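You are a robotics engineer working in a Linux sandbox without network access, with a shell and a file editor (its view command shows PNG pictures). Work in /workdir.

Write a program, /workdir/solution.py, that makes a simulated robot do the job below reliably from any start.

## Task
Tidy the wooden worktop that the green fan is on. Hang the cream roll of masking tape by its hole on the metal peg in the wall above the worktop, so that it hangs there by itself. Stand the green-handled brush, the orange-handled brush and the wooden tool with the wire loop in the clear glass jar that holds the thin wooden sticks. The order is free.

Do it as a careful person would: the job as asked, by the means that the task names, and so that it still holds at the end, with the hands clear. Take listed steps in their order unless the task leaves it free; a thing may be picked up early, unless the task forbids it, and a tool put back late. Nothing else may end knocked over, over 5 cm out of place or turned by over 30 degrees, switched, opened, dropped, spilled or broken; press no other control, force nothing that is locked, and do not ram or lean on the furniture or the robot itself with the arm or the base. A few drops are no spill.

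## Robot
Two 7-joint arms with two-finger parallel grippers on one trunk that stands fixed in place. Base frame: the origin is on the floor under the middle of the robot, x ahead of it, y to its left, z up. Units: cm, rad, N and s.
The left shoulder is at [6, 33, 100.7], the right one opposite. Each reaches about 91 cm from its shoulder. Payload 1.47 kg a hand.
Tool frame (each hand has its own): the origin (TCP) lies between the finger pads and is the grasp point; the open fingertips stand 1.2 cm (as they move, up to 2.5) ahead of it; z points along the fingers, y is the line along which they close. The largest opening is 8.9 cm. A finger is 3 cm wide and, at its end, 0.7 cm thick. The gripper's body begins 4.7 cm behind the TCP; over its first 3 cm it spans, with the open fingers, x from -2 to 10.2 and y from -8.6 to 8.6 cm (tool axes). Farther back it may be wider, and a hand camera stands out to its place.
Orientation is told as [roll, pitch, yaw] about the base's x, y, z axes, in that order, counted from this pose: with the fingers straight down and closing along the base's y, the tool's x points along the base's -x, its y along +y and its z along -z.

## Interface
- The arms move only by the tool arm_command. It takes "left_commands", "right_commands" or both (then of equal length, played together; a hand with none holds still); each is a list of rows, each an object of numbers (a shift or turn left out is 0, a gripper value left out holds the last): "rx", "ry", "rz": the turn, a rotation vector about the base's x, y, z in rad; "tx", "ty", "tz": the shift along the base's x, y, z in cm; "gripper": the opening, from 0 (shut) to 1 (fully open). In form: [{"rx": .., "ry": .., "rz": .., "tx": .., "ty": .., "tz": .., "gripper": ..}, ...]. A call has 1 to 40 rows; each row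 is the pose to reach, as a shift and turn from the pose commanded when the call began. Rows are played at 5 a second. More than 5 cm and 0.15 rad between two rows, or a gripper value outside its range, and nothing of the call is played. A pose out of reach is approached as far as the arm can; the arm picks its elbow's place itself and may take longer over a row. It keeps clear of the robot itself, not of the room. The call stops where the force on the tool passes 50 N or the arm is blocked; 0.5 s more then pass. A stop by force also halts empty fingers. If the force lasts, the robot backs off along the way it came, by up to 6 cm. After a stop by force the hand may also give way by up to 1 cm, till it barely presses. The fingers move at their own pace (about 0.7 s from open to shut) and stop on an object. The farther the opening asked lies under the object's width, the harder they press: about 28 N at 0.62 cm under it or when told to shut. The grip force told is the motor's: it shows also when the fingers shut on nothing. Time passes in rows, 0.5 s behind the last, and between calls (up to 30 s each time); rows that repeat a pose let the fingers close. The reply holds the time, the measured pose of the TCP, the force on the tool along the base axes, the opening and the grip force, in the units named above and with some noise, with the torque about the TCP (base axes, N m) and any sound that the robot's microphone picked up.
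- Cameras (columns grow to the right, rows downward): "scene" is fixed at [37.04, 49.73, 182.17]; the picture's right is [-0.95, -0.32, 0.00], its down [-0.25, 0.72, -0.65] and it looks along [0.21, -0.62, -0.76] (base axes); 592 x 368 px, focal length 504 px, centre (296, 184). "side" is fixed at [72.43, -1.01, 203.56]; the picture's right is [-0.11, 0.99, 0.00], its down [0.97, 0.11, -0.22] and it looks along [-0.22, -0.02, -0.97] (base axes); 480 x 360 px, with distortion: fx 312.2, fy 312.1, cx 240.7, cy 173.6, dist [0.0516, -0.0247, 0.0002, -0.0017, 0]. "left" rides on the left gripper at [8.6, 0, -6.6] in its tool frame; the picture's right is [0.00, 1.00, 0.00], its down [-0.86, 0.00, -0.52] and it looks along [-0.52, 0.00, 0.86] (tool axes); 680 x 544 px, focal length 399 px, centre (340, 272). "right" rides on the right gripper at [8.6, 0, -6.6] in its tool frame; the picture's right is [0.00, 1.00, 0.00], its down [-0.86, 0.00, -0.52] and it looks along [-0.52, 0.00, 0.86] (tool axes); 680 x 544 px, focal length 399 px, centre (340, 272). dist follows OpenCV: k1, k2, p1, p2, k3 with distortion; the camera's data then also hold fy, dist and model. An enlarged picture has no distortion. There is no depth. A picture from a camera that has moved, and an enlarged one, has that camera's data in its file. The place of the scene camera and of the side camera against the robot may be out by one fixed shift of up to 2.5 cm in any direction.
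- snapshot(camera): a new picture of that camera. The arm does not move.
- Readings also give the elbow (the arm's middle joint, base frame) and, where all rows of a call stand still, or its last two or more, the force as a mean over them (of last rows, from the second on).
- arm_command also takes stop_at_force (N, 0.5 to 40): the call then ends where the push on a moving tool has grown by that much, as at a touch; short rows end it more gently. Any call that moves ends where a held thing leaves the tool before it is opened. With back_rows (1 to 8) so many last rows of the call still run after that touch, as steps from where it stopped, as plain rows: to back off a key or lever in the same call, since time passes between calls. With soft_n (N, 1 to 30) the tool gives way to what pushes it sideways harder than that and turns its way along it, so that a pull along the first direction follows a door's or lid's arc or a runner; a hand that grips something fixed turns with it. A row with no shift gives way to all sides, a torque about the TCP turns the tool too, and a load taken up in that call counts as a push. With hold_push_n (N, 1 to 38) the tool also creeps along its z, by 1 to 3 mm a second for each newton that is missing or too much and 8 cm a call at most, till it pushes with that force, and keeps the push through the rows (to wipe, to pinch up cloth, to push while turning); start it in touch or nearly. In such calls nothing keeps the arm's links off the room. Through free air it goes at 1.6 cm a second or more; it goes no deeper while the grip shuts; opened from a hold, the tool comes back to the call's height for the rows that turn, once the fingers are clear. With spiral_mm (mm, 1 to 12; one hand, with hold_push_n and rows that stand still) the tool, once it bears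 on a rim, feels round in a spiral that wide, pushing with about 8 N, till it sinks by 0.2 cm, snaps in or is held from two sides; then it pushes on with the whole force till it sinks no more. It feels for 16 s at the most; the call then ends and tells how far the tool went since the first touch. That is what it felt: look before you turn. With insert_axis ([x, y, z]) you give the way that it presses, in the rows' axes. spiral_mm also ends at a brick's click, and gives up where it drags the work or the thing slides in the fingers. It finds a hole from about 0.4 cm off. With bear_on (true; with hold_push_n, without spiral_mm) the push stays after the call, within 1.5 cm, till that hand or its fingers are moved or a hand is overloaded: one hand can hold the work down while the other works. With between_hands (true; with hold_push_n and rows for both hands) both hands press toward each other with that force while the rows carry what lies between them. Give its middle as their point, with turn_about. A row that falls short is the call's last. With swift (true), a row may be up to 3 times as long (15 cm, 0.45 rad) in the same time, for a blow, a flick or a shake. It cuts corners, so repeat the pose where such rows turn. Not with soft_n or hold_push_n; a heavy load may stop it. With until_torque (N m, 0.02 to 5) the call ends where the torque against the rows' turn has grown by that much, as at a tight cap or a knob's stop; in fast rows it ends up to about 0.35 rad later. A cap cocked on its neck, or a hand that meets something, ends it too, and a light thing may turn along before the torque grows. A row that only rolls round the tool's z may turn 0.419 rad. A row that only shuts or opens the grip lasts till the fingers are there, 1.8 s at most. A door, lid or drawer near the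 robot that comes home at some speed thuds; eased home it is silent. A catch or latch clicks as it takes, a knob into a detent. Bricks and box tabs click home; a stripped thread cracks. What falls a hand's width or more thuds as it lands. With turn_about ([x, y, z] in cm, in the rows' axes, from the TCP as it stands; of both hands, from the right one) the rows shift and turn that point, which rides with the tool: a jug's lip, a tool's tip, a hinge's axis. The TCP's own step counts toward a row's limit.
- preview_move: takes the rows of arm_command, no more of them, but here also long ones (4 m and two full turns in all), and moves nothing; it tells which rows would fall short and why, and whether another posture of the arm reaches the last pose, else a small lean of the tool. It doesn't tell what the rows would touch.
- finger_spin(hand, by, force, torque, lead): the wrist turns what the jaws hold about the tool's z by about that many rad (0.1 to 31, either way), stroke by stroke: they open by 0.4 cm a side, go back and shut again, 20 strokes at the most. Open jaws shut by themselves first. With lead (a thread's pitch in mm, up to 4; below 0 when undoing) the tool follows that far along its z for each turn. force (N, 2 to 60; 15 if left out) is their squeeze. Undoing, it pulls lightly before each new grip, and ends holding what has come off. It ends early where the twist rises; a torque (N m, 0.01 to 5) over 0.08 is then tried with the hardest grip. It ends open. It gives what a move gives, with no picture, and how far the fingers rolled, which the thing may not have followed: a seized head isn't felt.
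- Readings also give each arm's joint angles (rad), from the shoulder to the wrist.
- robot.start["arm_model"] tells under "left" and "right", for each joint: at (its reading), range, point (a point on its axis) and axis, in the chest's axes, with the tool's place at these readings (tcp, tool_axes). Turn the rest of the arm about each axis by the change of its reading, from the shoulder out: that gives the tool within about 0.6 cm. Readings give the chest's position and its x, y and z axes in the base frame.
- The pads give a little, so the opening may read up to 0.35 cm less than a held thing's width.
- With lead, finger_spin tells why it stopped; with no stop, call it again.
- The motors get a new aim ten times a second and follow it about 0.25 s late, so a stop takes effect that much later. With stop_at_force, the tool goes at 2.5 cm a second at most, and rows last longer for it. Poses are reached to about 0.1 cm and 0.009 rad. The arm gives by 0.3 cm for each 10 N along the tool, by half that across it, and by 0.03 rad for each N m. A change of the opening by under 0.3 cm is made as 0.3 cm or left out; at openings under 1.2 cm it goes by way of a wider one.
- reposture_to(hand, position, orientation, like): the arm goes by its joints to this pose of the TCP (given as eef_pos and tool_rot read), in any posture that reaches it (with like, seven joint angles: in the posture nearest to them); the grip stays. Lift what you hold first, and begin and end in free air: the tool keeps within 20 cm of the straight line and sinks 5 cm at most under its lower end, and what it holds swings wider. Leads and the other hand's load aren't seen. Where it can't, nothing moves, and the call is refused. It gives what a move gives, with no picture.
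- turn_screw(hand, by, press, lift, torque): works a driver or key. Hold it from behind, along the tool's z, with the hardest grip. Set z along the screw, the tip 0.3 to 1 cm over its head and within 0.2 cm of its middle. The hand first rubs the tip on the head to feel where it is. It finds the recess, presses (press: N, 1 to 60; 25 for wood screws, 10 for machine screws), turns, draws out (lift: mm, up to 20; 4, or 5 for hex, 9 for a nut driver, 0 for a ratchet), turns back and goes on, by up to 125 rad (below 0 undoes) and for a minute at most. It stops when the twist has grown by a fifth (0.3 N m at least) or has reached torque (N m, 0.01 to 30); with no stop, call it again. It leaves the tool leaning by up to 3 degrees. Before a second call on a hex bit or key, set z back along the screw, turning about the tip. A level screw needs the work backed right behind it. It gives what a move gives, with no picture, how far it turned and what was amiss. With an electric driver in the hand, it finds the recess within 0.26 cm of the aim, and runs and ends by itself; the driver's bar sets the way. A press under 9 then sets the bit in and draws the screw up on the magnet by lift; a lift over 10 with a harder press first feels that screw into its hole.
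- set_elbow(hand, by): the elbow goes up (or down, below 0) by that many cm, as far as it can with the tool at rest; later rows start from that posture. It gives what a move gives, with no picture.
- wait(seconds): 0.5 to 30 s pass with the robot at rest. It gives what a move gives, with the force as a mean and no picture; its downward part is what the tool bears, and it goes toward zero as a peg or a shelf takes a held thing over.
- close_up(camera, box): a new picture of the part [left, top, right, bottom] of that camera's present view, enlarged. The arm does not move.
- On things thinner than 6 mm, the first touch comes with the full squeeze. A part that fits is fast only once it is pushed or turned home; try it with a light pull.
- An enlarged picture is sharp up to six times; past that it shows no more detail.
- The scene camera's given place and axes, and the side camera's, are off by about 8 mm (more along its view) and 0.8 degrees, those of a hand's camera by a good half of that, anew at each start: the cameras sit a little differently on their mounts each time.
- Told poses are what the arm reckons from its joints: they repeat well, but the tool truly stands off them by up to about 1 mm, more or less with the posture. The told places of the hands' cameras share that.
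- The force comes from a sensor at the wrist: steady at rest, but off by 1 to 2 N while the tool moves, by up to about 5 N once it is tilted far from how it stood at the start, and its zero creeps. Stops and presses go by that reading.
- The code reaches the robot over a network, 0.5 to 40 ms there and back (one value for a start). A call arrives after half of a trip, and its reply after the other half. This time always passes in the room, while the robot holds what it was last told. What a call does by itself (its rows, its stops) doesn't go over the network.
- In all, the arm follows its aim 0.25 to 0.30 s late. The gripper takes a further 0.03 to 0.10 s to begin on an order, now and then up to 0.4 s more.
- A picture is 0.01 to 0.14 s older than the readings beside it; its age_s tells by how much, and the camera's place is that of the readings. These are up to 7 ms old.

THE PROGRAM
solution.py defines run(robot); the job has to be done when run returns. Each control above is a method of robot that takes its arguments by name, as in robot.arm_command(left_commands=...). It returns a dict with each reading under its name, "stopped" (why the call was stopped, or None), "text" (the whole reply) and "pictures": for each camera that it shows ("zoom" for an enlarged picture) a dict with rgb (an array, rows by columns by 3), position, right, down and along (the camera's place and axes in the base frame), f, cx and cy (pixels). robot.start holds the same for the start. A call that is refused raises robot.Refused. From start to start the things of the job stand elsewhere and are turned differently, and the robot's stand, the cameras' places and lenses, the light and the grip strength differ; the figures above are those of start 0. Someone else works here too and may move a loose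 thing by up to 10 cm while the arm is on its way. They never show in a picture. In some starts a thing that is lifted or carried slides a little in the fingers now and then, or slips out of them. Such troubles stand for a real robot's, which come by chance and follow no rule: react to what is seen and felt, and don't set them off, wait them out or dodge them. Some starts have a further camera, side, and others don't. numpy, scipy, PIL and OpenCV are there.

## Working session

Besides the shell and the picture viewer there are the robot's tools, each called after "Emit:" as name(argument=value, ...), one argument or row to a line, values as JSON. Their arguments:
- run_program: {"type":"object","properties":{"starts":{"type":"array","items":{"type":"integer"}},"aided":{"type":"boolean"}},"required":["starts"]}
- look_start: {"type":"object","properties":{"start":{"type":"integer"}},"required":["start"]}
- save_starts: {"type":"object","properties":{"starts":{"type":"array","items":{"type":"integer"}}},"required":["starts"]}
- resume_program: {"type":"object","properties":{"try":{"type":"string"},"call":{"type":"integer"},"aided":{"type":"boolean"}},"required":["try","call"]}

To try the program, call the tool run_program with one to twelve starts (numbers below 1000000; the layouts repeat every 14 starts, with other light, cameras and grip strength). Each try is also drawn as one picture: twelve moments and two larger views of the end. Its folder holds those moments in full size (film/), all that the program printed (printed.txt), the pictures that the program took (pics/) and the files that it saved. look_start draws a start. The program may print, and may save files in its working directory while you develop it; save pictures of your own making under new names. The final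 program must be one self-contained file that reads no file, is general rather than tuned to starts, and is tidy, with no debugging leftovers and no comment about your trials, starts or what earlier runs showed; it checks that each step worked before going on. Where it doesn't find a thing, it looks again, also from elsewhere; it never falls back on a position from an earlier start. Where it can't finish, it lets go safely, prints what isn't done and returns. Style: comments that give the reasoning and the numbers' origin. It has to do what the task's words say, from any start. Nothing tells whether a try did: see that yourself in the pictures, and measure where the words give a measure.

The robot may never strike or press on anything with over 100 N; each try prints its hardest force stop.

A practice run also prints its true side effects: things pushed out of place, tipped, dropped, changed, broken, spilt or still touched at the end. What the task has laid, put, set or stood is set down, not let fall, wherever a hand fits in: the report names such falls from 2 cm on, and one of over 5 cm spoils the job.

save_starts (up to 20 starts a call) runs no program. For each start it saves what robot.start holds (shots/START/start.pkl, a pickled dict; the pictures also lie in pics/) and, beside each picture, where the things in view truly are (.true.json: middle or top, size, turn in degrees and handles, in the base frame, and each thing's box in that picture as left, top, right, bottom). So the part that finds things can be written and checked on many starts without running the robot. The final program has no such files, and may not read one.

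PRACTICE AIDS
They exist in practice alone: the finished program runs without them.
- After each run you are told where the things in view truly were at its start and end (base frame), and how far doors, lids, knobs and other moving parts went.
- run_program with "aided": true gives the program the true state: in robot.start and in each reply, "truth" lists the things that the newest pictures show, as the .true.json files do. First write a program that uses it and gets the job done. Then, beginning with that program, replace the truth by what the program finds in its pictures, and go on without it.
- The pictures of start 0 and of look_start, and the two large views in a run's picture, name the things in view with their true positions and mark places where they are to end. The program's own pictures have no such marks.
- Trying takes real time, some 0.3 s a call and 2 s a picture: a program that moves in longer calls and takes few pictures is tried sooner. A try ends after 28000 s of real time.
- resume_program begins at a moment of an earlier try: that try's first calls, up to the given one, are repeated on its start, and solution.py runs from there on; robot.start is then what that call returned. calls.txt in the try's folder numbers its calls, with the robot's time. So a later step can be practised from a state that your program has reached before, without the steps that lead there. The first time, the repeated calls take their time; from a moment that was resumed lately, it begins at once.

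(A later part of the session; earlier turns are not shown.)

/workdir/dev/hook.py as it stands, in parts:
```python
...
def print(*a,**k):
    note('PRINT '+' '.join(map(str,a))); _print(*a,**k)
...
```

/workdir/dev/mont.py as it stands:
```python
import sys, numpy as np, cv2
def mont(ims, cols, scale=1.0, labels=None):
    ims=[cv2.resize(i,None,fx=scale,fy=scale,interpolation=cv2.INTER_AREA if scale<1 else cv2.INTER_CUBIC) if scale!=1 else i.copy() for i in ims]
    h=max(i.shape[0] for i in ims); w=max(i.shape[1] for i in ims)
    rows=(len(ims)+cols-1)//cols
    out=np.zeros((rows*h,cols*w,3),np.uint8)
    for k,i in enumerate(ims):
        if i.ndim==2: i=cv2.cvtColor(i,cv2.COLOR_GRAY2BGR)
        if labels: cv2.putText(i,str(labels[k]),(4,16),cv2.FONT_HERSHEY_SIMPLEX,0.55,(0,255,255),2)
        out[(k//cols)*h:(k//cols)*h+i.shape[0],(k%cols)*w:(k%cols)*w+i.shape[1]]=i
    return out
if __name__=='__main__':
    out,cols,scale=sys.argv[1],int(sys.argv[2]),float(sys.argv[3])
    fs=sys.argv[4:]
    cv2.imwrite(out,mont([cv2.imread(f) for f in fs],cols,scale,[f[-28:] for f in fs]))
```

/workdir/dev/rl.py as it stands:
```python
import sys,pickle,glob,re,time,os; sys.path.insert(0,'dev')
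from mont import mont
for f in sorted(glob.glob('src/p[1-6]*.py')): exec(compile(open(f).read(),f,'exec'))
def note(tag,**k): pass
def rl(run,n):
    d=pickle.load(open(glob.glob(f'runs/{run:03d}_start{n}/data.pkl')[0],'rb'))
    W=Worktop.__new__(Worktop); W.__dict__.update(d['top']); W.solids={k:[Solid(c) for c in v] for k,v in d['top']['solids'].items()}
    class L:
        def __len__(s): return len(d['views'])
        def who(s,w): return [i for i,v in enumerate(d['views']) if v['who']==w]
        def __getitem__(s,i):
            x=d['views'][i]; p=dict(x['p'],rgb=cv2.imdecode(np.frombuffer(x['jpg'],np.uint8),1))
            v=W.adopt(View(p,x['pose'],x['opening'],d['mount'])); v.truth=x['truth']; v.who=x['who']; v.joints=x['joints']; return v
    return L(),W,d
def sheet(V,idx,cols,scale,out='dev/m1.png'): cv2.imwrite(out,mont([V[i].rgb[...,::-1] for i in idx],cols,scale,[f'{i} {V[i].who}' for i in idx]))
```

Emit:
run_program(
  starts=[33,45,35,38,37,43],
  aided=true,
)

```text
start 33: the program ran to its end; ended at 584 s after 296 calls; force stops 0; side effects: none; picture: runs/012_start33/film.png
truly, at the start (base frame, cm): masking tape roll middle [53.8, -32.0, 87.9], turned -90.0 degrees; wall peg top [81.5, -5.0, 127.5], turned -90.0 degrees; worn green brush middle [42.4, -24.8, 87.3], turned 90.0 degrees; stick jar top [49.8, -51.0, 87.5], turned -90.0 degrees; worn orange brush middle [54.6, -2.8, 87.3], turned 8.0 degrees; wire loop tool middle [57.8, -46.1, 87.4], turned -90.0 degrees; tap spout middle [71.7, 32.5, 113.0], turned to 0.0 degrees (shut 0.0, open 60.0)
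truly, at the end (base frame, cm): masking tape roll middle [81.7, -5.0, 123.5], turned -84.0 degrees; wall peg top [81.5, -5.0, 127.5], turned -90.0 degrees; worn green brush middle [49.4, -51.0, 95.1], turned 74.0 degrees; stick jar top [49.8, -51.0, 87.5], turned -90.0 degrees; worn orange brush middle [50.2, -50.5, 95.5], turned -50.0 degrees; wire loop tool middle [57.8, -46.1, 87.4], turned -90.0 degrees; fan rotor middle [67.8, -15.0, 100.5], turned to -0.0 degrees (shut 0.0, open 360.0); wooden dowel middle [48.5, -50.9, 94.5], turned -151.0 degrees; wooden dowel middle [49.0, -51.5, 94.3], turned -158.0 degrees; wooden dowel middle [49.3, -52.6, 95.0], turned -156.0 degrees; wooden dowel middle [50.2, -52.1, 94.4], turned -39.0 degrees; tap spout middle [71.7, 32.5, 113.0], turned to 0.0 degrees (shut 0.0, open 60.0); key ring middle [67.3, -38.8, 92.7], turned -90.0 degrees; stick jar middle [49.8, -51.0, 92.3], turned -90.0 degrees; small drying fan middle [68.0, -15.0, 98.0], turned -90.0 degrees; small rings drawer middle [70.5, -39.7, 93.6], slid to 0.0 (shut 0.0, open 8.5)
truly, parts that move: tap spout turns from 0 (shut) to 60 (open) degrees: 0 at the start, 0 to 0 on the way, 0 at the end; fan rotor turns from 0 (shut) to 360 (open) degrees: -0 at the start, -0 to -0 on the way, -0 at the end; fan switch slides from 0 (shut) to 14 (open) mm: 0 at the start, 0 to 0 on the way, 0 at the end; small rings drawer slides from 0 (shut) to 85 (open) mm: 0 at the start, 0 to 0 on the way, 0 at the end; dial turns from 0 (shut) to 355 (open) degrees: 0 at the start, 0 to 0 on the way, 0 at the end; small beads drawer slides from 0 (shut) to 85 (open) mm: 0 at the start, 0 to 0 on the way, 0 at the end; small bells drawer slides from 0 (shut) to 85 (open) mm: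 0 at the start, 0 to 0 on the way, 0 at the end; small hooks drawer slides from 0 (shut) to 85 (open) mm: 0 at the start, 0 to 0 on the way, 0 at the end
wire loop tool: the hand cannot get at the wire loop tool
wire loop tool: the hand cannot get at the wire loop tool
wire loop tool: the hand cannot get at the wire loop tool
wire loop tool: the hand cannot get at the wire loop tool
Not done: the wire loop tool is not in its place.

start 45: the program ran to its end; ended at 529 s after 286 calls; force stops 0; side effects: none; picture: runs/012_start45/film.png
truly, at the start (base frame, cm): masking tape roll middle [53.8, -22.0, 87.9], turned -90.0 degrees; wall peg top [81.5, 5.0, 127.5], turned -90.0 degrees; worn green brush middle [36.4, 6.2, 87.3], turned -177.0 degrees; stick jar top [49.8, -41.0, 87.5], turned -90.0 degrees; worn orange brush middle [64.1, 7.6, 87.3], turned 168.0 degrees; wire loop tool middle [59.2, -37.9, 87.4], turned 70.0 degrees
truly, at the end (base frame, cm): masking tape roll middle [81.7, 5.0, 123.5], turned -84.0 degrees; wall peg top [81.5, 5.0, 127.5], turned -90.0 degrees; worn green brush middle [49.0, -40.7, 95.0], turned 34.0 degrees; stick jar top [49.8, -41.0, 87.5], turned -90.0 degrees; worn orange brush middle [49.8, -39.8, 95.5], turned 97.0 degrees; wire loop tool middle [49.8, -41.5, 93.0], turned 27.0 degrees; fan rotor middle [67.8, -5.0, 100.5], turned to -0.0 degrees (shut 0.0, open 360.0); wooden dowel middle [48.7, -40.8, 94.4], turned -161.0 degrees; wooden dowel middle [48.9, -41.2, 94.3], turned -160.0 degrees; wooden dowel middle [51.0, -41.5, 94.5], turned -15.0 degrees; wooden dowel middle [49.3, -42.7, 94.9], turned -157.0 degrees; key ring middle [67.3, -28.8, 92.7], turned -90.0 degrees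; stick jar middle [49.8, -41.0, 92.3], turned -90.0 degrees; small drying fan middle [68.0, -5.0, 98.0], turned -90.0 degrees; small rings drawer middle [70.5, -29.7, 93.6], slid to 0.0 (shut 0.0, open 8.5); dial middle [37.0, -43.0, 91.8], turned to 0.0 degrees (shut 0.0, open 355.0)
truly, parts that move: fan rotor turns from 0 (shut) to 360 (open) degrees: -0 at the start, -0 to -0 on the way, -0 at the end; fan switch slides from 0 (shut) to 14 (open) mm: 0 at the start, 0 to 0 on the way, 0 at the end; small rings drawer slides from 0 (shut) to 85 (open) mm: 0 at the start, 0 to 0 on the way, 0 at the end; tap spout turns from 0 (shut) to 60 (open) degrees: 0 at the start, 0 to 0 on the way, 0 at the end; small beads drawer slides from 0 (shut) to 85 (open) mm: 0 at the start, 0 to 0 on the way, 0 at the end; dial turns from 0 (shut) to 355 (open) degrees: 0 at the start, 0 to 0 on the way, 0 at the end; top drawer slides from 0 (shut) to 445 (open) mm: 0 at the start, 0 to 0 on the way, 0 at the end; small hooks drawer slides from 0 (shut) to 85 (open) mm: 0 at the start, 0 to 0 on the way, 0 at the end

start 35: the program ran to its end; ended at 566 s after 290 calls; force stops 0; side effects: none; picture: runs/012_start35/film.png
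truly, at the start (base frame, cm): masking tape roll middle [48.8, -27.0, 87.9], turned -90.0 degrees; wall peg top [76.5, 0.0, 127.5], turned -90.0 degrees; worn green brush middle [49.1, -9.0, 87.3], turned 133.0 degrees; stick jar top [44.8, -46.0, 87.5], turned -90.0 degrees; worn orange brush middle [40.0, 1.0, 87.3], turned 170.0 degrees; wire loop tool middle [60.9, -23.1, 87.4], turned -21.0 degrees; tap spout middle [66.7, 37.5, 113.0], turned to 0.0 degrees (shut 0.0, open 60.0); cold tap middle [74.5, 31.1, 93.1], turned to 0.0 degrees (shut 0.0, open 85.0); hot tap middle [74.5, 43.9, 93.1], turned to 0.0 degrees (shut 0.0, open 85.0)
truly, at the end (base frame, cm): masking tape roll middle [77.0, -0.1, 123.4], turned -85.0 degrees; wall peg top [76.5, 0.0, 127.5], turned -90.0 degrees; worn green brush middle [45.0, -46.0, 95.1], turned 95.0 degrees; stick jar top [44.8, -46.0, 87.5], turned -90.0 degrees; worn orange brush middle [45.6, -46.3, 95.1], turned 95.0 degrees; wire loop tool middle [43.9, -47.7, 93.2], turned 154.0 degrees; tap spout middle [66.7, 37.5, 113.0], turned to 0.0 degrees (shut 0.0, open 60.0); fan rotor middle [62.8, -10.0, 100.5], turned to -0.0 degrees (shut 0.0, open 360.0); wooden dowel middle [43.6, -45.7, 94.5], turned -165.0 degrees; wooden dowel middle [43.9, -46.0, 94.3], turned -165.0 degrees; wooden dowel middle [43.7, -46.8, 94.9], turned -171.0 degrees; wooden dowel middle [45.5, -46.6, 94.3], turned -29.0 degrees; key ring middle [62.3, -33.8, 92.7], turned -90.0 degrees; stick jar middle [44.8, -46.0, 92.3], turned -90.0 degrees; small drying fan middle [63.0, -10.0, 98.0], turned -90.0 degrees; small rings drawer middle [65.5, -34.7, 93.6], slid to 0.0 (shut 0.0, open 8.5)
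truly, parts that move: tap spout turns from 0 (shut) to 60 (open) degrees: 0 at the start, 0 to 0 on the way, 0 at the end; cold tap turns from 0 (shut) to 85 (open) degrees: 0 at the start, 0 to 0 on the way, 0 at the end; hot tap turns from 0 (shut) to 85 (open) degrees: 0 at the start, 0 to 0 on the way, 0 at the end; fan rotor turns from 0 (shut) to 360 (open) degrees: -0 at the start, -0 to -0 on the way, -0 at the end; fan switch slides from 0 (shut) to 14 (open) mm: 0 at the start, 0 to 0 on the way, 0 at the end; dial turns from 0 (shut) to 355 (open) degrees: 0 at the start, 0 to 0 on the way, 0 at the end; small rings drawer slides from 0 (shut) to 85 (open) mm: 0 at the start, 0 to 0 on the way, 0 at the end; small beads drawer slides from 0 (shut) to 85 (open) mm: 0 at the start, 0 to 0 on the way, 0 at the end

start 38: the program ran to its end; ended at 391 s after 233 calls; force stops 0; side effects: none; picture: runs/012_start38/film.png
truly, at the start (base frame, cm): masking tape roll middle [58.8, -22.0, 87.9], turned -90.0 degrees; wall peg top [86.5, 5.0, 127.5], turned -90.0 degrees; worn green brush middle [58.1, -4.6, 87.3], turned 71.0 degrees; stick jar top [54.8, -41.0, 87.5], turned -90.0 degrees; worn orange brush middle [41.3, -4.6, 87.3], turned 79.0 degrees; wire loop tool middle [62.5, -32.4, 87.4], turned -36.0 degrees
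truly, at the end (base frame, cm): masking tape roll middle [85.6, 4.9, 123.5], turned -86.0 degrees; wall peg top [86.5, 5.0, 127.5], turned -90.0 degrees; worn green brush middle [55.4, -41.8, 95.1], turned 93.0 degrees; stick jar top [54.8, -41.0, 87.5], turned -90.0 degrees; worn orange brush middle [54.4, -41.5, 95.0], turned 68.0 degrees; wire loop tool middle [53.8, -40.5, 93.1], turned -133.0 degrees; fan rotor middle [72.8, -5.0, 100.5], turned to -0.0 degrees (shut 0.0, open 360.0); wooden dowel middle [53.7, -41.4, 94.4], turned -162.0 degrees; wooden dowel middle [54.0, -41.6, 94.4], turned -160.0 degrees; wooden dowel middle [54.3, -42.7, 95.0], turned -156.0 degrees; wooden dowel middle [55.2, -42.2, 94.4], turned -37.0 degrees; key ring middle [72.3, -28.8, 92.7], turned -90.0 degrees; stick jar middle [54.8, -41.0, 92.3], turned -90.0 degrees; small drying fan middle [73.0, -5.0, 98.0], turned -90.0 degrees; small rings drawer middle [75.5, -29.7, 93.6], slid to 0.0 (shut 0.0, open 8.5); dial middle [42.0, -43.0, 91.8], turned to 0.0 degrees (shut 0.0, open 355.0)
truly, parts that move: fan rotor turns from 0 (shut) to 360 (open) degrees: -0 at the start, -0 to -0 on the way, -0 at the end; fan switch slides from 0 (shut) to 14 (open) mm: 0 at the start, 0 to 0 on the way, 0 at the end; small rings drawer slides from 0 (shut) to 85 (open) mm: 0 at the start, 0 to 0 on the way, 0 at the end; dial turns from 0 (shut) to 355 (open) degrees: 0 at the start, 0 to 0 on the way, 0 at the end; tap spout turns from 0 (shut) to 60 (open) degrees: 0 at the start, 0 to 0 on the way, 0 at the end; small beads drawer slides from 0 (shut) to 85 (open) mm: 0 at the start, 0 to 0 on the way, 0 at the end; small bells drawer slides from 0 (shut) to 85 (open) mm: 0 at the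 start, 0 to 0 on the way, 0 at the end; small hooks drawer slides from 0 (shut) to 85 (open) mm: 0 at the start, 0 to 0 on the way, 0 at the end

start 37: the program ran to its end; ended at 546 s after 288 calls; force stops 0; side effects: none; picture: runs/012_start37/film.png
truly, at the start (base frame, cm): masking tape roll middle [53.8, -22.0, 87.9], turned -90.0 degrees; wall peg top [81.5, 5.0, 127.5], turned -90.0 degrees; worn green brush middle [36.5, -9.6, 87.3], turned -173.0 degrees; stick jar top [49.8, -41.0, 87.5], turned -90.0 degrees; worn orange brush middle [54.7, -5.1, 87.3], turned 77.0 degrees; wire loop tool middle [55.8, -32.9, 87.4], turned 18.0 degrees; tap spout middle [71.7, 42.5, 113.0], turned to 0.0 degrees (shut 0.0, open 60.0)
truly, at the end (base frame, cm): masking tape roll middle [81.5, 4.9, 123.5], turned -84.0 degrees; wall peg top [81.5, 5.0, 127.5], turned -90.0 degrees; worn green brush middle [48.2, -40.9, 95.1], turned 21.0 degrees; stick jar top [49.8, -41.0, 87.5], turned -90.0 degrees; worn orange brush middle [49.4, -41.4, 95.0], turned 59.0 degrees; wire loop tool middle [55.8, -32.9, 87.4], turned 19.0 degrees; tap spout middle [71.7, 42.5, 113.0], turned to 0.0 degrees (shut 0.0, open 60.0); fan rotor middle [67.8, -5.0, 100.5], turned to -0.0 degrees (shut 0.0, open 360.0); wooden dowel middle [48.7, -41.2, 94.4], turned -158.0 degrees; wooden dowel middle [49.1, -41.5, 94.3], turned -156.0 degrees; wooden dowel middle [49.3, -42.6, 95.0], turned -156.0 degrees; wooden dowel middle [50.2, -42.1, 94.4], turned -39.0 degrees; key ring middle [67.3, -28.8, 92.7], turned -90.0 degrees; stick jar middle [49.8, -41.0, 92.3], turned -90.0 degrees; small drying fan middle [68.0, -5.0, 98.0], turned -90.0 degrees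; small rings drawer middle [70.5, -29.7, 93.6], slid to 0.0 (shut 0.0, open 8.5)
truly, parts that move: tap spout turns from 0 (shut) to 60 (open) degrees: 0 at the start, 0 to 0 on the way, 0 at the end; fan rotor turns from 0 (shut) to 360 (open) degrees: -0 at the start, -0 to -0 on the way, -0 at the end; fan switch slides from 0 (shut) to 14 (open) mm: 0 at the start, 0 to 0 on the way, 0 at the end; dial turns from 0 (shut) to 355 (open) degrees: 0 at the start, 0 to 0 on the way, 0 at the end; small rings drawer slides from 0 (shut) to 85 (open) mm: 0 at the start, 0 to 0 on the way, 0 at the end; small beads drawer slides from 0 (shut) to 85 (open) mm: 0 at the start, 0 to 0 on the way, 0 at the end; small bells drawer slides from 0 (shut) to 85 (open) mm: 0 at the start, 0 to 0 on the way, 0 at the end; small hooks drawer slides from 0 (shut) to 85 (open) mm: 0 at the start, 0 to 0 on the way, 0 at the end
wire loop tool: the hand cannot get at the wire loop tool
wire loop tool: the hand cannot get at the wire loop tool
wire loop tool: the hand cannot get at the wire loop tool
wire loop tool: the hand cannot get at the wire loop tool
Not done: the wire loop tool is not in its place.

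start 43: the program ran to its end; ended at 817 s after 455 calls; force stops 0; side effects: none; picture: runs/012_start43/film.png
truly, at the start (base frame, cm): masking tape roll middle [53.8, -22.0, 87.9], turned -90.0 degrees; wall peg top [81.5, 5.0, 127.5], turned -90.0 degrees; worn green brush middle [47.1, 6.1, 87.3], turned 144.0 degrees; stick jar top [49.8, -41.0, 87.5], turned -90.0 degrees; worn orange brush middle [34.9, -13.6, 87.3], turned 7.0 degrees; wire loop tool middle [59.6, -38.8, 87.4], turned 110.0 degrees; tap spout middle [71.7, 42.5, 113.0], turned to 0.0 degrees (shut 0.0, open 60.0)
truly, at the end (base frame, cm): masking tape roll middle [81.8, 5.0, 123.4], turned -85.0 degrees; wall peg top [81.5, 5.0, 127.5], turned -90.0 degrees; worn green brush middle [49.6, -39.8, 94.8], turned -89.0 degrees; stick jar top [49.5, -41.0, 87.5], turned -90.0 degrees; worn orange brush middle [49.1, -40.3, 95.1], turned -118.0 degrees; wire loop tool middle [49.9, -42.1, 93.0], turned 27.0 degrees; fan rotor middle [67.8, -5.0, 100.5], turned to -0.0 degrees (shut 0.0, open 360.0); wooden dowel middle [48.6, -39.7, 94.5], turned -178.0 degrees; wooden dowel middle [48.4, -40.1, 94.4], turned -178.0 degrees; wooden dowel middle [50.8, -41.0, 94.5], turned -24.0 degrees; wooden dowel middle [50.0, -42.9, 95.1], turned -134.0 degrees; tap spout middle [71.7, 42.5, 113.0], turned to 0.0 degrees (shut 0.0, open 60.0); stick jar middle [49.5, -41.0, 92.3], turned -90.0 degrees; small drying fan middle [68.0, -5.0, 98.0], turned -90.0 degrees; small rings drawer middle [71.3, -29.5, 93.6], slid to -0.0 (shut 0.0, open 8.5); dial middle [37.0, -43.0, 91.8], turned to 0.0 degrees (shut 0.0, open 355.0)
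truly, parts that move: tap spout turns from 0 (shut) to 60 (open) degrees: 0 at the start, 0 to 0 on the way, 0 at the end; fan rotor turns from 0 (shut) to 360 (open) degrees: -0 at the start, -0 to -0 on the way, -0 at the end; fan switch slides from 0 (shut) to 14 (open) mm: 0 at the start, 0 to 0 on the way, 0 at the end; small rings drawer slides from 0 (shut) to 85 (open) mm: 0 at the start, 0 to 0 on the way, -0 at the end; dial turns from 0 (shut) to 355 (open) degrees: 0 at the start, 0 to 0 on the way, 0 at the end; small beads drawer slides from 0 (shut) to 85 (open) mm: 0 at the start, 0 to 0 on the way, 0 at the end; small bells drawer slides from 0 (shut) to 85 (open) mm: 0 at the start, 0 to 0 on the way, 0 at the end; small hooks drawer slides from 0 (shut) to 85 (open) mm: 0 at the start, 0 to 0 on the way, -0 at the end
wire loop tool: the wire loop tool is not seen in the hand
wire loop tool: the wire loop tool is not seen in the hand
wire loop tool: the wire loop tool is not seen in the hand
wire loop tool: the arm fell short of its pose
Not done: the wire loop tool is not in its place.
```

```bash
cd /workdir; grep -v -E "straighten|jar top|roll look|roll held|hand roll" runs/012_start43/log.txt | cut -c1-170 | sed 's/ j=.*//' | awk 'NR<=200' | grep -v -E "hand (green|orange)" | head -120
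```

```text
   32 c24 v6 survey: roll=[53.83,-21.97,87.05] jar=[49.88,-40.97,87.05] js=0.38 wire=[61.54,-44.38,87.5] gree=[40.63,10.74,87.34] oran=[42.89,-12.63,87.34]
   67 c38 v10 peg: peg=[85.08,5.08,127.01] miss=0.06 s=[0.51,0.71]
   88 c48 v12 grip: w=0.83
  110 c57 v14 roll lowered: by=[0.01,0.03,2.5] touched=True F=[-4.3,1.6,-3.0] w=0.83
  128 c66 v15    truth moved roll: to=[81.8,5.0,123.4] by=[8.8,0.2,-3.1] yaw=-85.00 tilt=85
  128 c66 v15 roll hangs: s=0.77 at=[-2.46,-0.2,0.39,-0.04]
  150 c72 v15 grasp: tool=wire loop tool s=8.50 jar=False ang=[-52.86,60.0,0.0] op=1.89 room=2.12
  150 c73 v16 tool look: s=0.60 foot=[61.58,-44.35,87.5] yaw=109.15
  157 c76 v16 touch: dz=-0.06
  157 c77 v17 tool look: s=0.59 foot=[61.62,-44.61,87.5] yaw=109.41
  161 c79 v17 grip: w=0.76
  176 c86 v18    truth in hand loop: at=[-0.78,0.07,4.62] yaw=-149.00 tilt=18
  183 c89 v18 laid: foot=[57.66,-16.23,87.5] yaw=-148.58
  190 c93 v18 grasp: tool=wire loop tool s=8.80 jar=True ang=[16.38,55.0,0.0] op=2.25 room=4.00
  190 c94 v19    truth moved loop: to=[52.4,-19.4,87.4] by=[0.1,0.2,-1.7] yaw=-149.00 tilt=1
  190 c94 v19 tool look: s=0.71 foot=[57.33,-16.5,87.5] yaw=-148.85
  197 c97 v19 touch: dz=-0.07
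  197 c98 v20 tool look: s=0.80 foot=[57.4,-16.52,87.5] yaw=-150.28
  201 c100 v20 grip: w=0.72
  211 c106 v21    truth in hand loop: at=[0.5,-0.03,4.7] yaw=-95.00 tilt=25
  211 c107 v22    truth in hand loop: at=[0.5,-0.03,4.7] yaw=-95.00 tilt=25
  211 c107 v22 sides: best=[[70.0,64.0],[80.0,65.0],[60.0,66.0],[90.0,69.0]]
  211 c108 v23    truth in hand loop: at=[0.5,-0.03,4.7] yaw=-95.00 tilt=25
  213 c110 v24    truth in hand loop: at=[0.45,-0.03,4.69] yaw=-95.00 tilt=25
  213 c110 v24 tool held: gain=0.58 start=-0.25 end=0.05 skew=-0.23 step=0.13
  213 c110 v24    est in hand: at=[0.59,-0.06,4.59] w=0.72
  217 c113 v25    truth in hand loop: at=[0.45,-0.07,4.69] yaw=-105.00 tilt=85
  218 c115 v26    truth in hand loop: at=[0.46,-0.07,4.64] yaw=-105.00 tilt=85
  218 c115 v26 tool held: gain=0.54 start=-1.10 end=0.10 skew=0.05 step=0.13
  218 c115 v26    est in hand: at=[0.8,0.01,4.34] w=0.72
  221 c117 v27    truth in hand loop: at=[0.47,-0.07,4.74] yaw=63.00 tilt=94
  222 c119 v28    truth in hand loop: at=[0.49,-0.09,4.7] yaw=63.00 tilt=94
  222 c119 v28 tool held: gain=0.10 start=-1.20 end=0.05 skew=-0.05 step=0.09
  222 c119 v28 PRINT wire loop tool: the wire loop tool is not seen in the hand: 
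  222 c120 v29    truth in hand loop: at=[0.49,-0.09,4.7] yaw=63.00 tilt=94
  251 c133 v30    truth moved loop: to=[52.4,-19.4,87.4] by=[1.2,21.2,-17.8] yaw=-148.00 tilt=1
  274 c149 v34 survey: roll=None jar=[49.88,-40.97,87.05] js=0.32 wire=[57.32,-16.37,87.5] gree=[40.59,10.76,87.34] oran=[42.9,-12.63,87.34]
  297 c155 v34 grasp: tool=green brush s=8.50 jar=False ang=[-78.65,-0.0,0.0] op=2.18 room=4.00
  297 c156 v35 tool look: s=0.86 foot=[40.52,10.86,87.34] yaw=-35.79
  304 c159 v35 touch: dz=-0.06
  304 c160 v36 tool look: s=0.83 foot=[40.52,10.85,87.34] yaw=-35.76
  308 c162 v36 grip: w=0.65
  332 c172 v37 laid: foot=[63.3,-13.02,87.34] yaw=159.59
  349 c178 v37 grasp: tool=green brush s=12.70 jar=True ang=[-49.61,55.0,0.0] op=2.15 room=3.06
  349 c179 v38    truth moved green: to=[55.7,-10.2,87.3] by=[0.0,0.0,-2.6] yaw=-20.00 tilt=1
  349 c179 v38 tool look: s=0.88 foot=[63.26,-12.99,87.34] yaw=159.61
  356 c182 v38 touch: dz=-0.08
  356 c183 v39 tool look: s=0.84 foot=[63.29,-13.01,87.34] yaw=159.51
  360 c185 v39 grip: w=0.61
  375 c192 v41 sides: best=[[70.0,52.0],[80.0,53.0],[60.0,54.0],[90.0,57.0]]
  376 c195 v43 tool held: gain=0.56 start=-0.25 end=0.05 skew=0.06 step=0.59
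  376 c195 v43    est in hand: at=[1.42,0.02,6.0] w=0.61
  382 c200 v45 tool held: gain=0.47 start=0.25 end=0.10 skew=0.06 step=0.59
  382 c200 v45    est in hand: at=[1.28,0.02,6.04] w=0.61
  386 c204 v47 tool held: gain=0.61 start=-4.00 end=0.05 skew=-0.00 step=0.57
  386 c204 v47    est in hand: at=[2.2,-0.02,5.28] w=0.61
  398 c208 v48    truth moved jar: to=[49.7,-41.3,92.3] by=[-0.1,-0.3,0.0] yaw=-95.00 tilt=0
  398 c208 v48 inserted: side=70.00 touched=False foot=[0.71,1.67,0.52] depth=12.02 js=0.50 jd=[-0.2,-0.35,0.0]
  411 c215 v49    truth moved green: to=[49.9,-40.1,94.9] by=[-0.2,0.8,-0.8] yaw=-105.00 tilt=113
  411 c215 v49 stands: s=[0.15,0.25,0.11]
  423 c221 v50 stands: s=[0.22,0.53,0.1]
  435 c226 v50 grasp: tool=orange brush s=8.50 jar=False ang=[152.95,-0.0,0.0] op=2.18 room=4.00
  435 c227 v51 tool look: s=0.78 foot=[42.99,-12.65,87.34] yaw=-173.09
  441 c230 v51 touch: dz=-0.06
  441 c231 v52 tool look: s=0.71 foot=[43.0,-12.65,87.34] yaw=-172.47
  445 c233 v52 grip: w=0.65
  461 c241 v53 laid: foot=[51.44,-15.61,87.34] yaw=162.64
  478 c247 v53 grasp: tool=orange brush s=12.70 jar=True ang=[-51.04,55.0,0.0] op=2.15 room=4.00
  478 c248 v54    truth moved orange: to=[43.7,-13.2,87.3] by=[0.1,0.0,-2.5] yaw=-17.00 tilt=1
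  478 c248 v54 tool look: s=0.91 foot=[51.46,-15.57,87.34] yaw=163.16
  485 c251 v54 touch: dz=-0.09
  485 c252 v55 tool look: s=0.88 foot=[51.46,-15.58,87.34] yaw=163.15
  488 c254 v55 grip: w=0.61
  504 c261 v57 sides: best=[[-90.0,193.0],[-100.0,195.0],[-80.0,198.0],[-110.0,203.0]]
  505 c264 v59 tool held: gain=0.51 start=0.20 end=0.05 skew=-0.19 step=1.08
  505 c264 v59    est in hand: at=[1.33,-0.06,6.06] w=0.61
  518 c271 v61 tool held: gain=0.61 start=-1.80 end=0.10 skew=-0.29 step=1.20
  518 c271 v61    est in hand: at=[1.8,-0.1,5.63] w=0.61
  522 c275 v63 tool held: gain=0.63 start=-0.95 end=0.10 skew=-0.14 step=1.11
  522 c275 v63    est in hand: at=[1.61,-0.05,5.8] w=0.61
  533 c279 v64 inserted: side=-160.00 touched=True foot=[-1.68,-0.71,0.86] depth=12.36 js=0.42 jd=[0.1,0.0,0.0]
  548 c286 v65    truth moved green: to=[49.6,-40.3,94.7] by=[0.0,0.2,-0.2] yaw=-93.00 tilt=116
  548 c286 v65    truth moved orange: to=[49.0,-40.5,95.1] by=[0.1,1.1,-0.8] yaw=-123.00 tilt=82
  548 c286 v65 stands: s=[0.2,0.17,0.31]
  559 c292 v66 stands: s=[0.19,0.3,0.42]
  573 c298 v66 grasp: tool=wire loop tool s=8.80 jar=True ang=[17.03,55.0,0.0] op=2.25 room=4.00
  573 c299 v67 tool look: s=0.77 foot=[57.47,-16.3,87.5] yaw=-148.94
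  580 c302 v67 touch: dz=-0.07
  580 c303 v68 tool look: s=0.79 foot=[57.41,-16.36,87.5] yaw=-148.41
  583 c305 v68 grip: w=0.72
  594 c311 v69    truth in hand loop: at=[0.47,0.08,4.57] yaw=-96.00 tilt=26
  594 c312 v70    truth in hand loop: at=[0.47,0.08,4.57] yaw=-96.00 tilt=26
  594 c312 v70 sides: best=[[-50.0,285.0],[-60.0,287.0],[-40.0,288.0],[-30.0,292.0]]
  594 c313 v71    truth in hand loop: at=[0.47,0.08,4.57] yaw=-96.00 tilt=26
  596 c315 v72    truth in hand loop: at=[0.44,0.04,4.55] yaw=-96.00 tilt=26
  596 c315 v72 tool held: gain=0.52 start=-0.15 end=0.05 skew=0.04 step=0.12
  596 c315 v72    est in hand: at=[0.49,0.01,4.56] w=0.72
  601 c318 v73    truth in hand loop: at=[0.45,0.09,4.55] yaw=-149.00 tilt=84
  602 c320 v74    truth in hand loop: at=[0.46,0.04,4.57] yaw=-149.00 tilt=84
  602 c320 v74 tool held: gain=0.25 start=0.35 end=0.05 skew=-0.04 step=0.14
  602 c320 v74    est in hand: at=[0.35,-0.01,4.65] w=0.72
  604 c322 v75    truth in hand loop: at=[0.45,0.06,4.51] yaw=-144.00 tilt=79
  605 c324 v76    truth in hand loop: at=[0.45,0.03,4.52] yaw=-144.00 tilt=79
  605 c324 v76 tool held: gain=0.44 start=-6.00 end=0.05 skew=0.07 step=0.13
  605 c324 v76 PRINT wire loop tool: the wire loop tool is not seen in the hand: 
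  605 c325 v77    truth in hand loop: at=[0.45,0.03,4.52] yaw=-144.00 tilt=79
  634 c338 v78    truth moved loop: to=[52.4,-19.3,87.4] by=[1.0,22.0,-17.9] yaw=-149.00 tilt=1
  658 c354 v82 survey: roll=None jar=[49.53,-41.27,87.05] js=0.32 wire=[57.33,-16.31,87.5]
  670 c359 v82 grasp: tool=wire loop tool s=8.80 jar=True ang=[15.94,55.0,0.0] op=2.25 room=4.00
  670 c360 v83 tool look: s=0.74 foot=[57.59,-16.21,87.5] yaw=-149.79
  677 c363 v83 touch: dz=-0.05
  677 c364 v84 tool look: s=0.79 foot=[57.38,-16.34,87.5] yaw=-148.97
  680 c366 v84 grip: w=0.72
  691 c372 v85    truth in hand loop: at=[0.44,0.06,4.46] yaw=-97.00 tilt=26
  691 c373 v86    truth in hand loop: at=[0.44,0.06,4.46] yaw=-97.00 tilt=26
  691 c373 v86 sides: best=[[-50.0,287.0],[-40.0,287.0],[-30.0,290.0],[-60.0,292.0]]
  691 c374 v87    truth in hand loop: at=[0.39,0.04,4.54] yaw=-96.00 tilt=26
  693 c376 v88    truth in hand loop: at=[0.42,0.04,4.44] yaw=-96.00 tilt=26
  693 c376 v88 tool held: gain=0.53 start=-0.25 end=-0.00 skew=0.09 step=0.11
  693 c376 v88    est in hand: at=[0.42,0.02,4.43] w=0.72
```

```bash
cd /workdir && for n in 33 37; do echo == $n; grep -E "PRINT|preview|survey|STOP|grasp" runs/012_start$n/log.txt | cut -c1-330 | sed 's/ j=.*//' | head -8; done; echo; tail -25 runs/012_start43/log.txt | cut -c1-250 | grep -v "truth in"; grep -h -E "straighten" runs/012_start43/log.txt | sed -n 5,16p | cut -c1-200
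```

```text
== 33
   34 c24 v6 survey: roll=[53.72,-31.88,87.23] jar=[49.77,-50.88,87.23] js=0.36 wire=[57.76,-40.32,87.68] gree=[42.28,-16.72,87.52] oran=[62.42,-1.59,87.52]
  152 c73 v15 grasp: tool=wire loop tool s=5.50 jar=False ang=[-47.85,60.0,0.0] op=2.64 room=2.08
  152 c74 v16 PRINT wire loop tool: the hand cannot get at the wire loop tool: 
  195 c100 v22 survey: roll=None jar=[49.77,-50.88,87.23] js=0.29 wire=[57.74,-40.37,87.68] gree=[42.32,-16.75,87.52] oran=[62.46,-1.59,87.52]
  218 c106 v22 grasp: tool=green brush s=8.50 jar=False ang=[-102.08,-0.0,0.0] op=2.18 room=4.00
  271 c130 v25 grasp: tool=green brush s=12.70 jar=True ang=[-50.87,55.0,0.0] op=2.15 room=4.00
  360 c179 v38 grasp: tool=orange brush s=12.70 jar=True ang=[-27.37,55.0,0.0] op=2.15 room=4.00
  450 c227 v51 grasp: tool=wire loop tool s=5.50 jar=False ang=[-47.2,60.0,0.0] op=2.64 room=2.01
== 37
   34 c24 v6 survey: roll=[53.82,-22.02,87.05] jar=[49.77,-40.97,87.05] js=0.34 wire=[50.41,-34.79,87.5] gree=[28.69,-10.5,87.34] oran=[56.56,2.74,87.34]
  144 c71 v15 grasp: tool=wire loop tool s=3.50 jar=False ang=[59.54,-30.0,-5.0] op=3.24 room=2.13
  164 c81 v17 grasp: tool=wire loop tool s=3.50 jar=False ang=[60.67,-30.0,-5.0] op=2.73 room=1.82
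  164 c82 v18 PRINT wire loop tool: the hand cannot get at the wire loop tool: 
  201 c105 v24 survey: roll=None jar=[49.82,-40.97,87.05] js=0.31 wire=[50.31,-34.85,87.5] gree=[28.62,-10.48,87.34] oran=[56.56,2.69,87.34]
  222 c110 v24 grasp: tool=green brush s=8.50 jar=False ang=[-30.49,-0.0,0.0] op=2.18 room=4.00
  271 c132 v27 grasp: tool=green brush s=12.70 jar=True ang=[-50.58,55.0,0.0] op=2.15 room=4.00
  354 c180 v40 grasp: tool=orange brush s=12.70 jar=True ang=[51.57,45.0,0.0] op=2.15 room=1.93

  783 c431 v101 jar top: jar=[49.48,-41.32,87.05] s=0.47
  783 c432 v102 sides: best=[[-50.0,283.0],[-40.0,285.0],[-60.0,287.0],[-30.0,289.0]]
  784 c435 v104 tool held: gain=0.45 start=-0.15 end=0.05 skew=-0.36 step=0.13
  784 c435 v104    est in hand: at=[0.56,-0.09,4.6] w=0.72
  790 c440 v106 tool held: gain=0.23 start=0.25 end=0.05 skew=-0.30 step=0.17
  790 c440 v106    est in hand: at=[0.44,-0.08,4.68] w=0.72
  794 c444 v108 tool held: gain=0.37 start=-2.70 end=0.05 skew=-0.35 step=0.16
  794 c444 v108    est in hand: at=[1.21,-0.08,3.86] w=0.72
  805 c448 v109    truth moved jar: to=[49.5,-41.0,92.3] by=[0.1,0.3,0.0] yaw=-90.00 tilt=0
  805 c448 v109 inserted: side=40.00 touched=False foot=[1.38,1.24,4.67] depth=7.79 js=0.15 jd=[0.05,0.3,0.0]
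  810 c451 v109 PRINT wire loop tool: the arm fell short of its pose: 
  810 c452 v110    truth moved loop: to=[49.9,-42.1,93.0] by=[0.0,-0.9,-4.6] yaw=27.00 tilt=110
  817 c455 v110 PRINT Not done: the wire loop tool is not in its place.: 
  817 c455 v110 end: real=1166.00
   26 c18 v4 straighten: was=[0.59,-0.14,-0.36,1.53,-0.16,1.3,0.23] to=[0.18,-0.13,0.0,1.53,-0.08,1.29,0.19] dev=0.15 room=4.00
   28 c19 v4 straightened: now=[0.18,-0.13,0.0,1.53,-0.09,1.29,0.19] st=None
   31 c22 v5 straighten: was=[0.18,-1.04,-0.39,2.39,0.17,1.08,-0.37] to=[-0.46,-0.9,-0.09,2.35,0.66,1.29,-0.79] dev=0.84 room=4.00
   32 c23 v5 straightened: now=[-0.49,-0.89,-0.08,2.35,0.67,1.3,-0.8] st=None
   59 c30 v7 straighten: was=[0.47,0.1,0.52,1.25,-1.06,1.75,-1.74] to=[0.95,0.08,-0.01,1.25,-1.01,1.72,-1.76] dev=0.22 room=4.00
   61 c31 v7 straightened: now=[0.9,0.09,0.04,1.25,-1.01,1.72,-1.76] st=None
   79 c42 v10 straighten: was=[0.6,-0.1,-0.4,1.88,-0.04,1.35,1.0] to=[0.18,-0.09,0.0,1.88,-0.0,1.35,0.96] dev=0.08 room=4.00
   80 c43 v10 straightened: now=[0.19,-0.09,-0.01,1.88,-0.0,1.35,0.96] st=None
  145 c70 v15 straighten: was=[0.45,-0.07,0.51,2.07,-0.92,1.62,2.12] to=[0.98,-0.06,0.0,2.07,-0.94,1.65,2.14] dev=0.07 room=4.00
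  146 c71 v15 straightened: now=[0.92,-0.06,0.06,2.07,-0.94,1.65,2.14] st=None
  169 c83 v17 straighten: was=[1.03,-0.87,-0.95,2.67,-1.15,0.15,0.45] to=[0.26,-0.61,0.03,2.65,1.29,0.25,-1.4] dev=4.64 room=4.00
  173 c84 v17 straightened: now=[0.27,-0.61,0.02,2.65,1.28,0.25,-1.39] st=None
```

```bash
cd /workdir && cat > dev/t1.py <<'E'
exec(open('dev/rl.py').read())
V,W,d=rl(12,43)
sheet(V,[16,17,18,28,47,48,57,65,66],3,0.7)
E
python dev/t1.py
```

```text
(no output)
```

View /workdir/dev/m1.png

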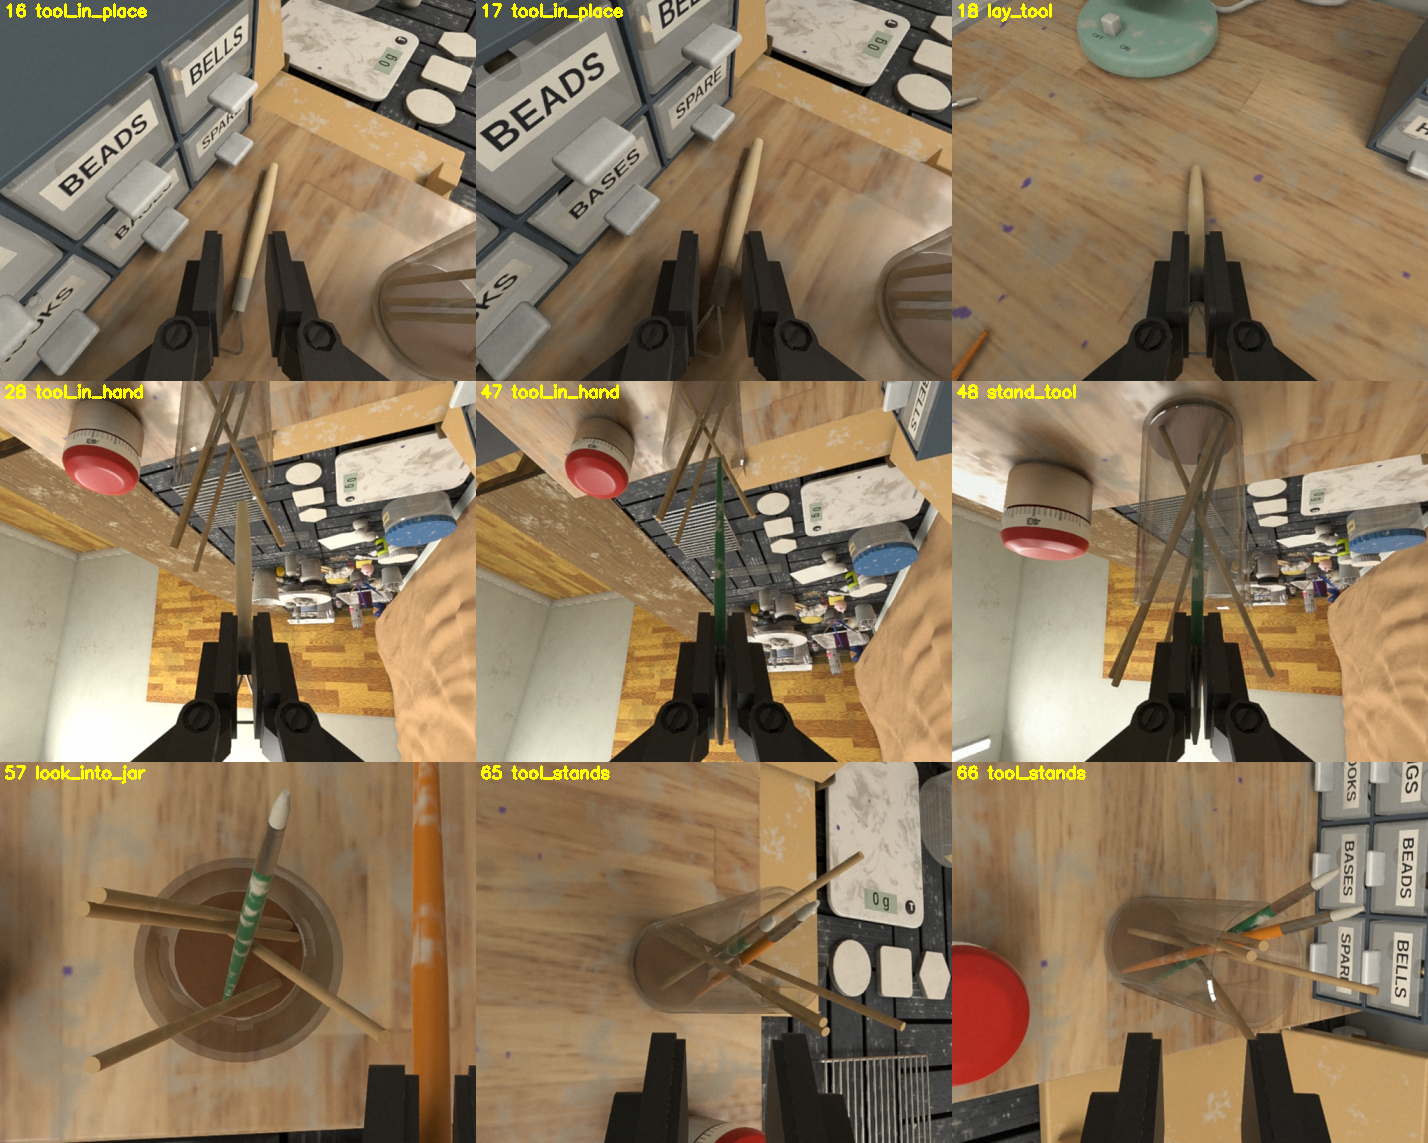

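```bash
cd /workdir && python - <<'E'
import re,glob,numpy as np
for f in sorted(glob.glob('runs/01[12]_*/log.txt')):
    seq=[];cur=None;out=[]
    for l in open(f):
        if ' grip:' in l: cur=[];seq.append(cur)
        m=re.search(r'v(\d+)\s+truth in hand (\w+): at=(\[.*?\])',l)
        if m and cur is not None and (not cur or cur[0][0]==m[2]): cur.append((m[2],np.array(eval(m[3])),m[1]))
    for c in seq:
        if len(c)>1: 
            d=[np.linalg.norm(x[1]-c[0][1]) for x in c]; out.append('%s %.1f'%(c[0][0][:3],max(d)))
    print(f[5:16],out)
E
grep -h -E "tool look|glimpse|touch|grasp" runs/012_start33/log.txt | head -3 | cut -c1-150;  grep -h -E "tool look|glimpse|touch|grasp" runs/012_start37/log.txt | head -7| cut -c1-150; grep -h -E "stands|inserted|sides" runs/012_start{45,35,38}/log.txt | cut -c1-140;  grep -h -E "tool held" runs/012_start{45,35,38,33,37}/log.txt | awk '{print $3,$6,$7,$8}' | tr '\n' ';'
```

```text
011_start30 ['loo 0.1', 'gre 0.1', 'ora 0.1']
011_start31 ['rol 0.1', 'gre 0.2', 'ora 0.1']
011_start32 ['gre 0.4', 'ora 0.3']
012_start33 ['rol 0.1', 'gre 0.1', 'ora 0.2']
012_start35 ['rol 0.1', 'loo 0.1', 'gre 0.1', 'ora 0.1']
012_start37 ['rol 0.0', 'gre 0.1', 'ora 0.2']
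012_start38 ['rol 0.2', 'loo 0.1', 'gre 0.1', 'ora 0.1']
012_start43 ['rol 0.0', 'loo 0.1', 'gre 0.2', 'ora 0.1', 'loo 0.1', 'loo 0.1', 'loo 0.1']
012_start45 ['rol 0.1', 'loo 0.1', 'gre 0.4', 'ora 0.1']
  110 c56 v14 roll lowered: by=[0.01,-0.02,2.56] touched=True F=[2.0,-1.9,3.0] w=0.83 j=[0.38,0.43,-0.08,1.3,-1.96,0.34,2.02]
  152 c73 v15 grasp: tool=wire loop tool s=5.50 jar=False ang=[-47.85,60.0,0.0] op=2.64 room=2.08 j=[0.02,0.1,0.03,2.31,-1.52,0.89,2.27]
  152 c74 v16 tool look: s=0.49 foot=[51.97,-50.64,87.68] yaw=-137.99
  111 c56 v14 roll lowered: by=[0.0,-0.01,2.41] touched=True F=[0.2,0.3,1.0] w=0.86 j=[0.52,0.6,-0.06,1.09,-1.78,0.48,1.85]
  144 c71 v15 grasp: tool=wire loop tool s=3.50 jar=False ang=[59.54,-30.0,-5.0] op=3.24 room=2.13 j=[0.27,0.29,-0.08,1.82,-0.42,1.36,-0.67]
  144 c72 v16 tool look: s=0.40 foot=None yaw=None
  144 c72 v16 glimpse: s=0.25 foot=[50.59,-35.3,87.5] yaw=23.31
  152 c75 v16 touch: dz=-0.10
  152 c76 v17 tool look: s=0.46 foot=[50.82,-36.34,87.5] yaw=29.05
  164 c81 v17 grasp: tool=wire loop tool s=3.50 jar=False ang=[60.67,-30.0,-5.0] op=2.73 room=1.82 j=[0.24,0.28,-0.07,1.82,-0.44,1.36,-0.67]
  206 c104 v22 sides: best=[[60.0,103.0],[50.0,104.0],[70.0,106.0],[40.0,108.0]]
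  226 c120 v29 inserted: side=60.00 touched=False foot=[0.9,1.52,4.61] depth=7.88 js=0.21 jd=[-0.05,-0.25,0.0]
  239 c127 v30 stands: s=[0.27,0.12,0.12]
  250 c133 v31 stands: s=[0.54,0.09,0.13]
  344 c175 v38 sides: best=[[60.0,129.0],[70.0,131.0],[50.0,134.0],[80.0,142.0]]
  361 c191 v45 inserted: side=60.00 touched=True foot=[0.9,1.58,9.13] depth=12.40 js=0.08 jd=[-1.05,-0.75,0.0]
  372 c197 v46 stands: s=[0.24,0.54,0.15]
  383 c203 v47 stands: s=[0.54,0.35,0.11]
  472 c251 v55 sides: best=[[90.0,137.0],[80.0,139.0],[100.0,143.0],[70.0,147.0]]
  496 c268 v62 inserted: side=90.00 touched=True foot=[-0.02,1.83,0.36] depth=12.40 js=0.43 jd=[0.1,0.05,0.0]
  508 c275 v63 stands: s=[0.17,0.38,0.27]
  519 c281 v64 stands: s=[0.54,0.27,0.54]
  220 c110 v22 sides: best=[[70.0,26.0],[80.0,26.0],[60.0,28.0],[90.0,31.0]]
  241 c126 v29 inserted: side=70.00 touched=False foot=[0.61,1.58,4.81] depth=7.73 js=0.15 jd=[0.0,0.25,0.0]
  253 c133 v30 stands: s=[0.16,0.09,0.08]
  265 c139 v31 stands: s=[0.39,0.06,0.07]
  362 c182 v38 sides: best=[[80.0,33.0],[70.0,33.0],[90.0,38.0],[60.0,39.0]]
  385 c199 v45 inserted: side=80.00 touched=True foot=[0.22,1.7,0.36] depth=12.40 js=0.46 jd=[0.0,0.15,0.0]
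  398 c206 v46 stands: s=[0.25,0.45,0.09]
  410 c212 v47 stands: s=[0.46,0.56,0.1]
  507 c255 v54 sides: best=[[70.0,35.0],[80.0,36.0],[60.0,40.0],[90.0,42.0]]
  531 c272 v61 inserted: side=70.00 touched=True foot=[0.62,1.63,0.33] depth=12.40 js=0.43 jd=[0.05,0.35,0.0]
  543 c279 v62 stands: s=[0.23,0.55,0.41]
  555 c285 v63 stands: s=[0.39,0.65,0.07]
  192 c104 v22 sides: best=[[70.0,191.0],[80.0,191.0],[60.0,196.0],[90.0,199.0]]
  211 c120 v29 inserted: side=70.00 touched=False foot=[0.62,1.7,3.57] depth=8.90 js=0.44 jd=[-0.05,-0.25,0.0]
  223 c127 v30 stands: s=[0.33,0.21,0.17]
  233 c133 v31 stands: s=[0.39,0.09,0.15]
  262 c150 v35 sides: best=[[30.0,242.0],[20.0,244.0],[40.0,245.0],[10.0,250.0]]
  282 c166 v42 inserted: side=70.00 touched=True foot=[0.56,1.7,0.47] depth=12.40 js=0.43 jd=[-0.05,-0.25,0.0]
  294 c173 v43 stands: s=[0.33,0.43,0.27]
  305 c179 v44 stands: s=[0.45,0.41,0.15]
  338 c199 v48 sides: best=[[10.0,263.0],[20.0,264.0],[0.0,268.0],[30.0,271.0]]
  359 c215 v55 inserted: side=70.00 touched=True foot=[0.61,1.62,0.45] depth=12.40 js=0.38 jd=[-0.05,-0.25,0.0]
  371 c222 v56 stands: s=[0.36,0.3,0.37]
  382 c228 v57 stands: s=[0.59,0.3,0.31]
v24 gain=0.56 start=0.05 end=0.30;v26 gain=0.48 start=0.20 end=0.40;v28 gain=0.42 start=-2.50 end=0.40;v40 gain=0.53 start=-0.00 end=-0.05;v42 gain=0.57 start=0.15 end=0.05;v44 gain=0.54 start=-1.10 end=0.10;v57 gain=0.52 start=-0.05 end=-0.10;v59 gain=0.58 start=-1.70 end=-0.05;v61 gain=0.56 start=-0.05 end=-0.00;v24 gain=0.57 start=-0.15 end=0.15;v26 gain=0.62 start=-0.05 end=0.15;v28 gain=0.64 start=-2.80 end=0.15;v40 gain=0.58 start=0.20 end=-0.00;v42 gain=0.56 start=0.25 end=0.05;v44 gain=0.55 start=0.25 end=0.05;v56 gain=0.58 start=-2.85 end=0.05;v58 gain=0.53 start=0.30 end=0.05;v60 gain=0.63 start=0.30 end=0.10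;v24 gain=0.53 start=-1.20 end=-0.00;v26 gain=0.27 start=-0.40 end=0.10;v28 gain=0.47 start=-0.10 end=0.10;v37 gain=0.52 start=0.05 end=-0.10;v39 gain=0.53 start=-0.60 end=0.05;v41 gain=0.53 start=0.25 end=0.05;v50 gain=0.49 start=0.05 end=-0.20;v52 gain=0.64 start=-1.60 end=-0.10;v54 gain=0.55 start=0.20 end=-0.10;v31 gain=0.56 start=-0.05 end=-0.05;v33 gain=0.59 start=0.10 end=-0.00;v35 gain=0.59 start=0.05 end=-0.00;v44 gain=0.54 start=-0.05 end=-0.05;v46 gain=0.62 start=-0.75 end=-0.00;v48 gain=0.60 start=-0.95 end=-0.00;v33 gain=0.55 start=-0.60 end=-0.05;v35 gain=0.37 start=0.25 end=0.05;v37 gain=0.55 start=-0.45 end=0.05;v46 gain=0.47 start=-0.30 end=-0.15;v48 gain=0.41 start=0.15 end=-0.10;v50 gain=0.46 start=0.10 end=-0.10;
```

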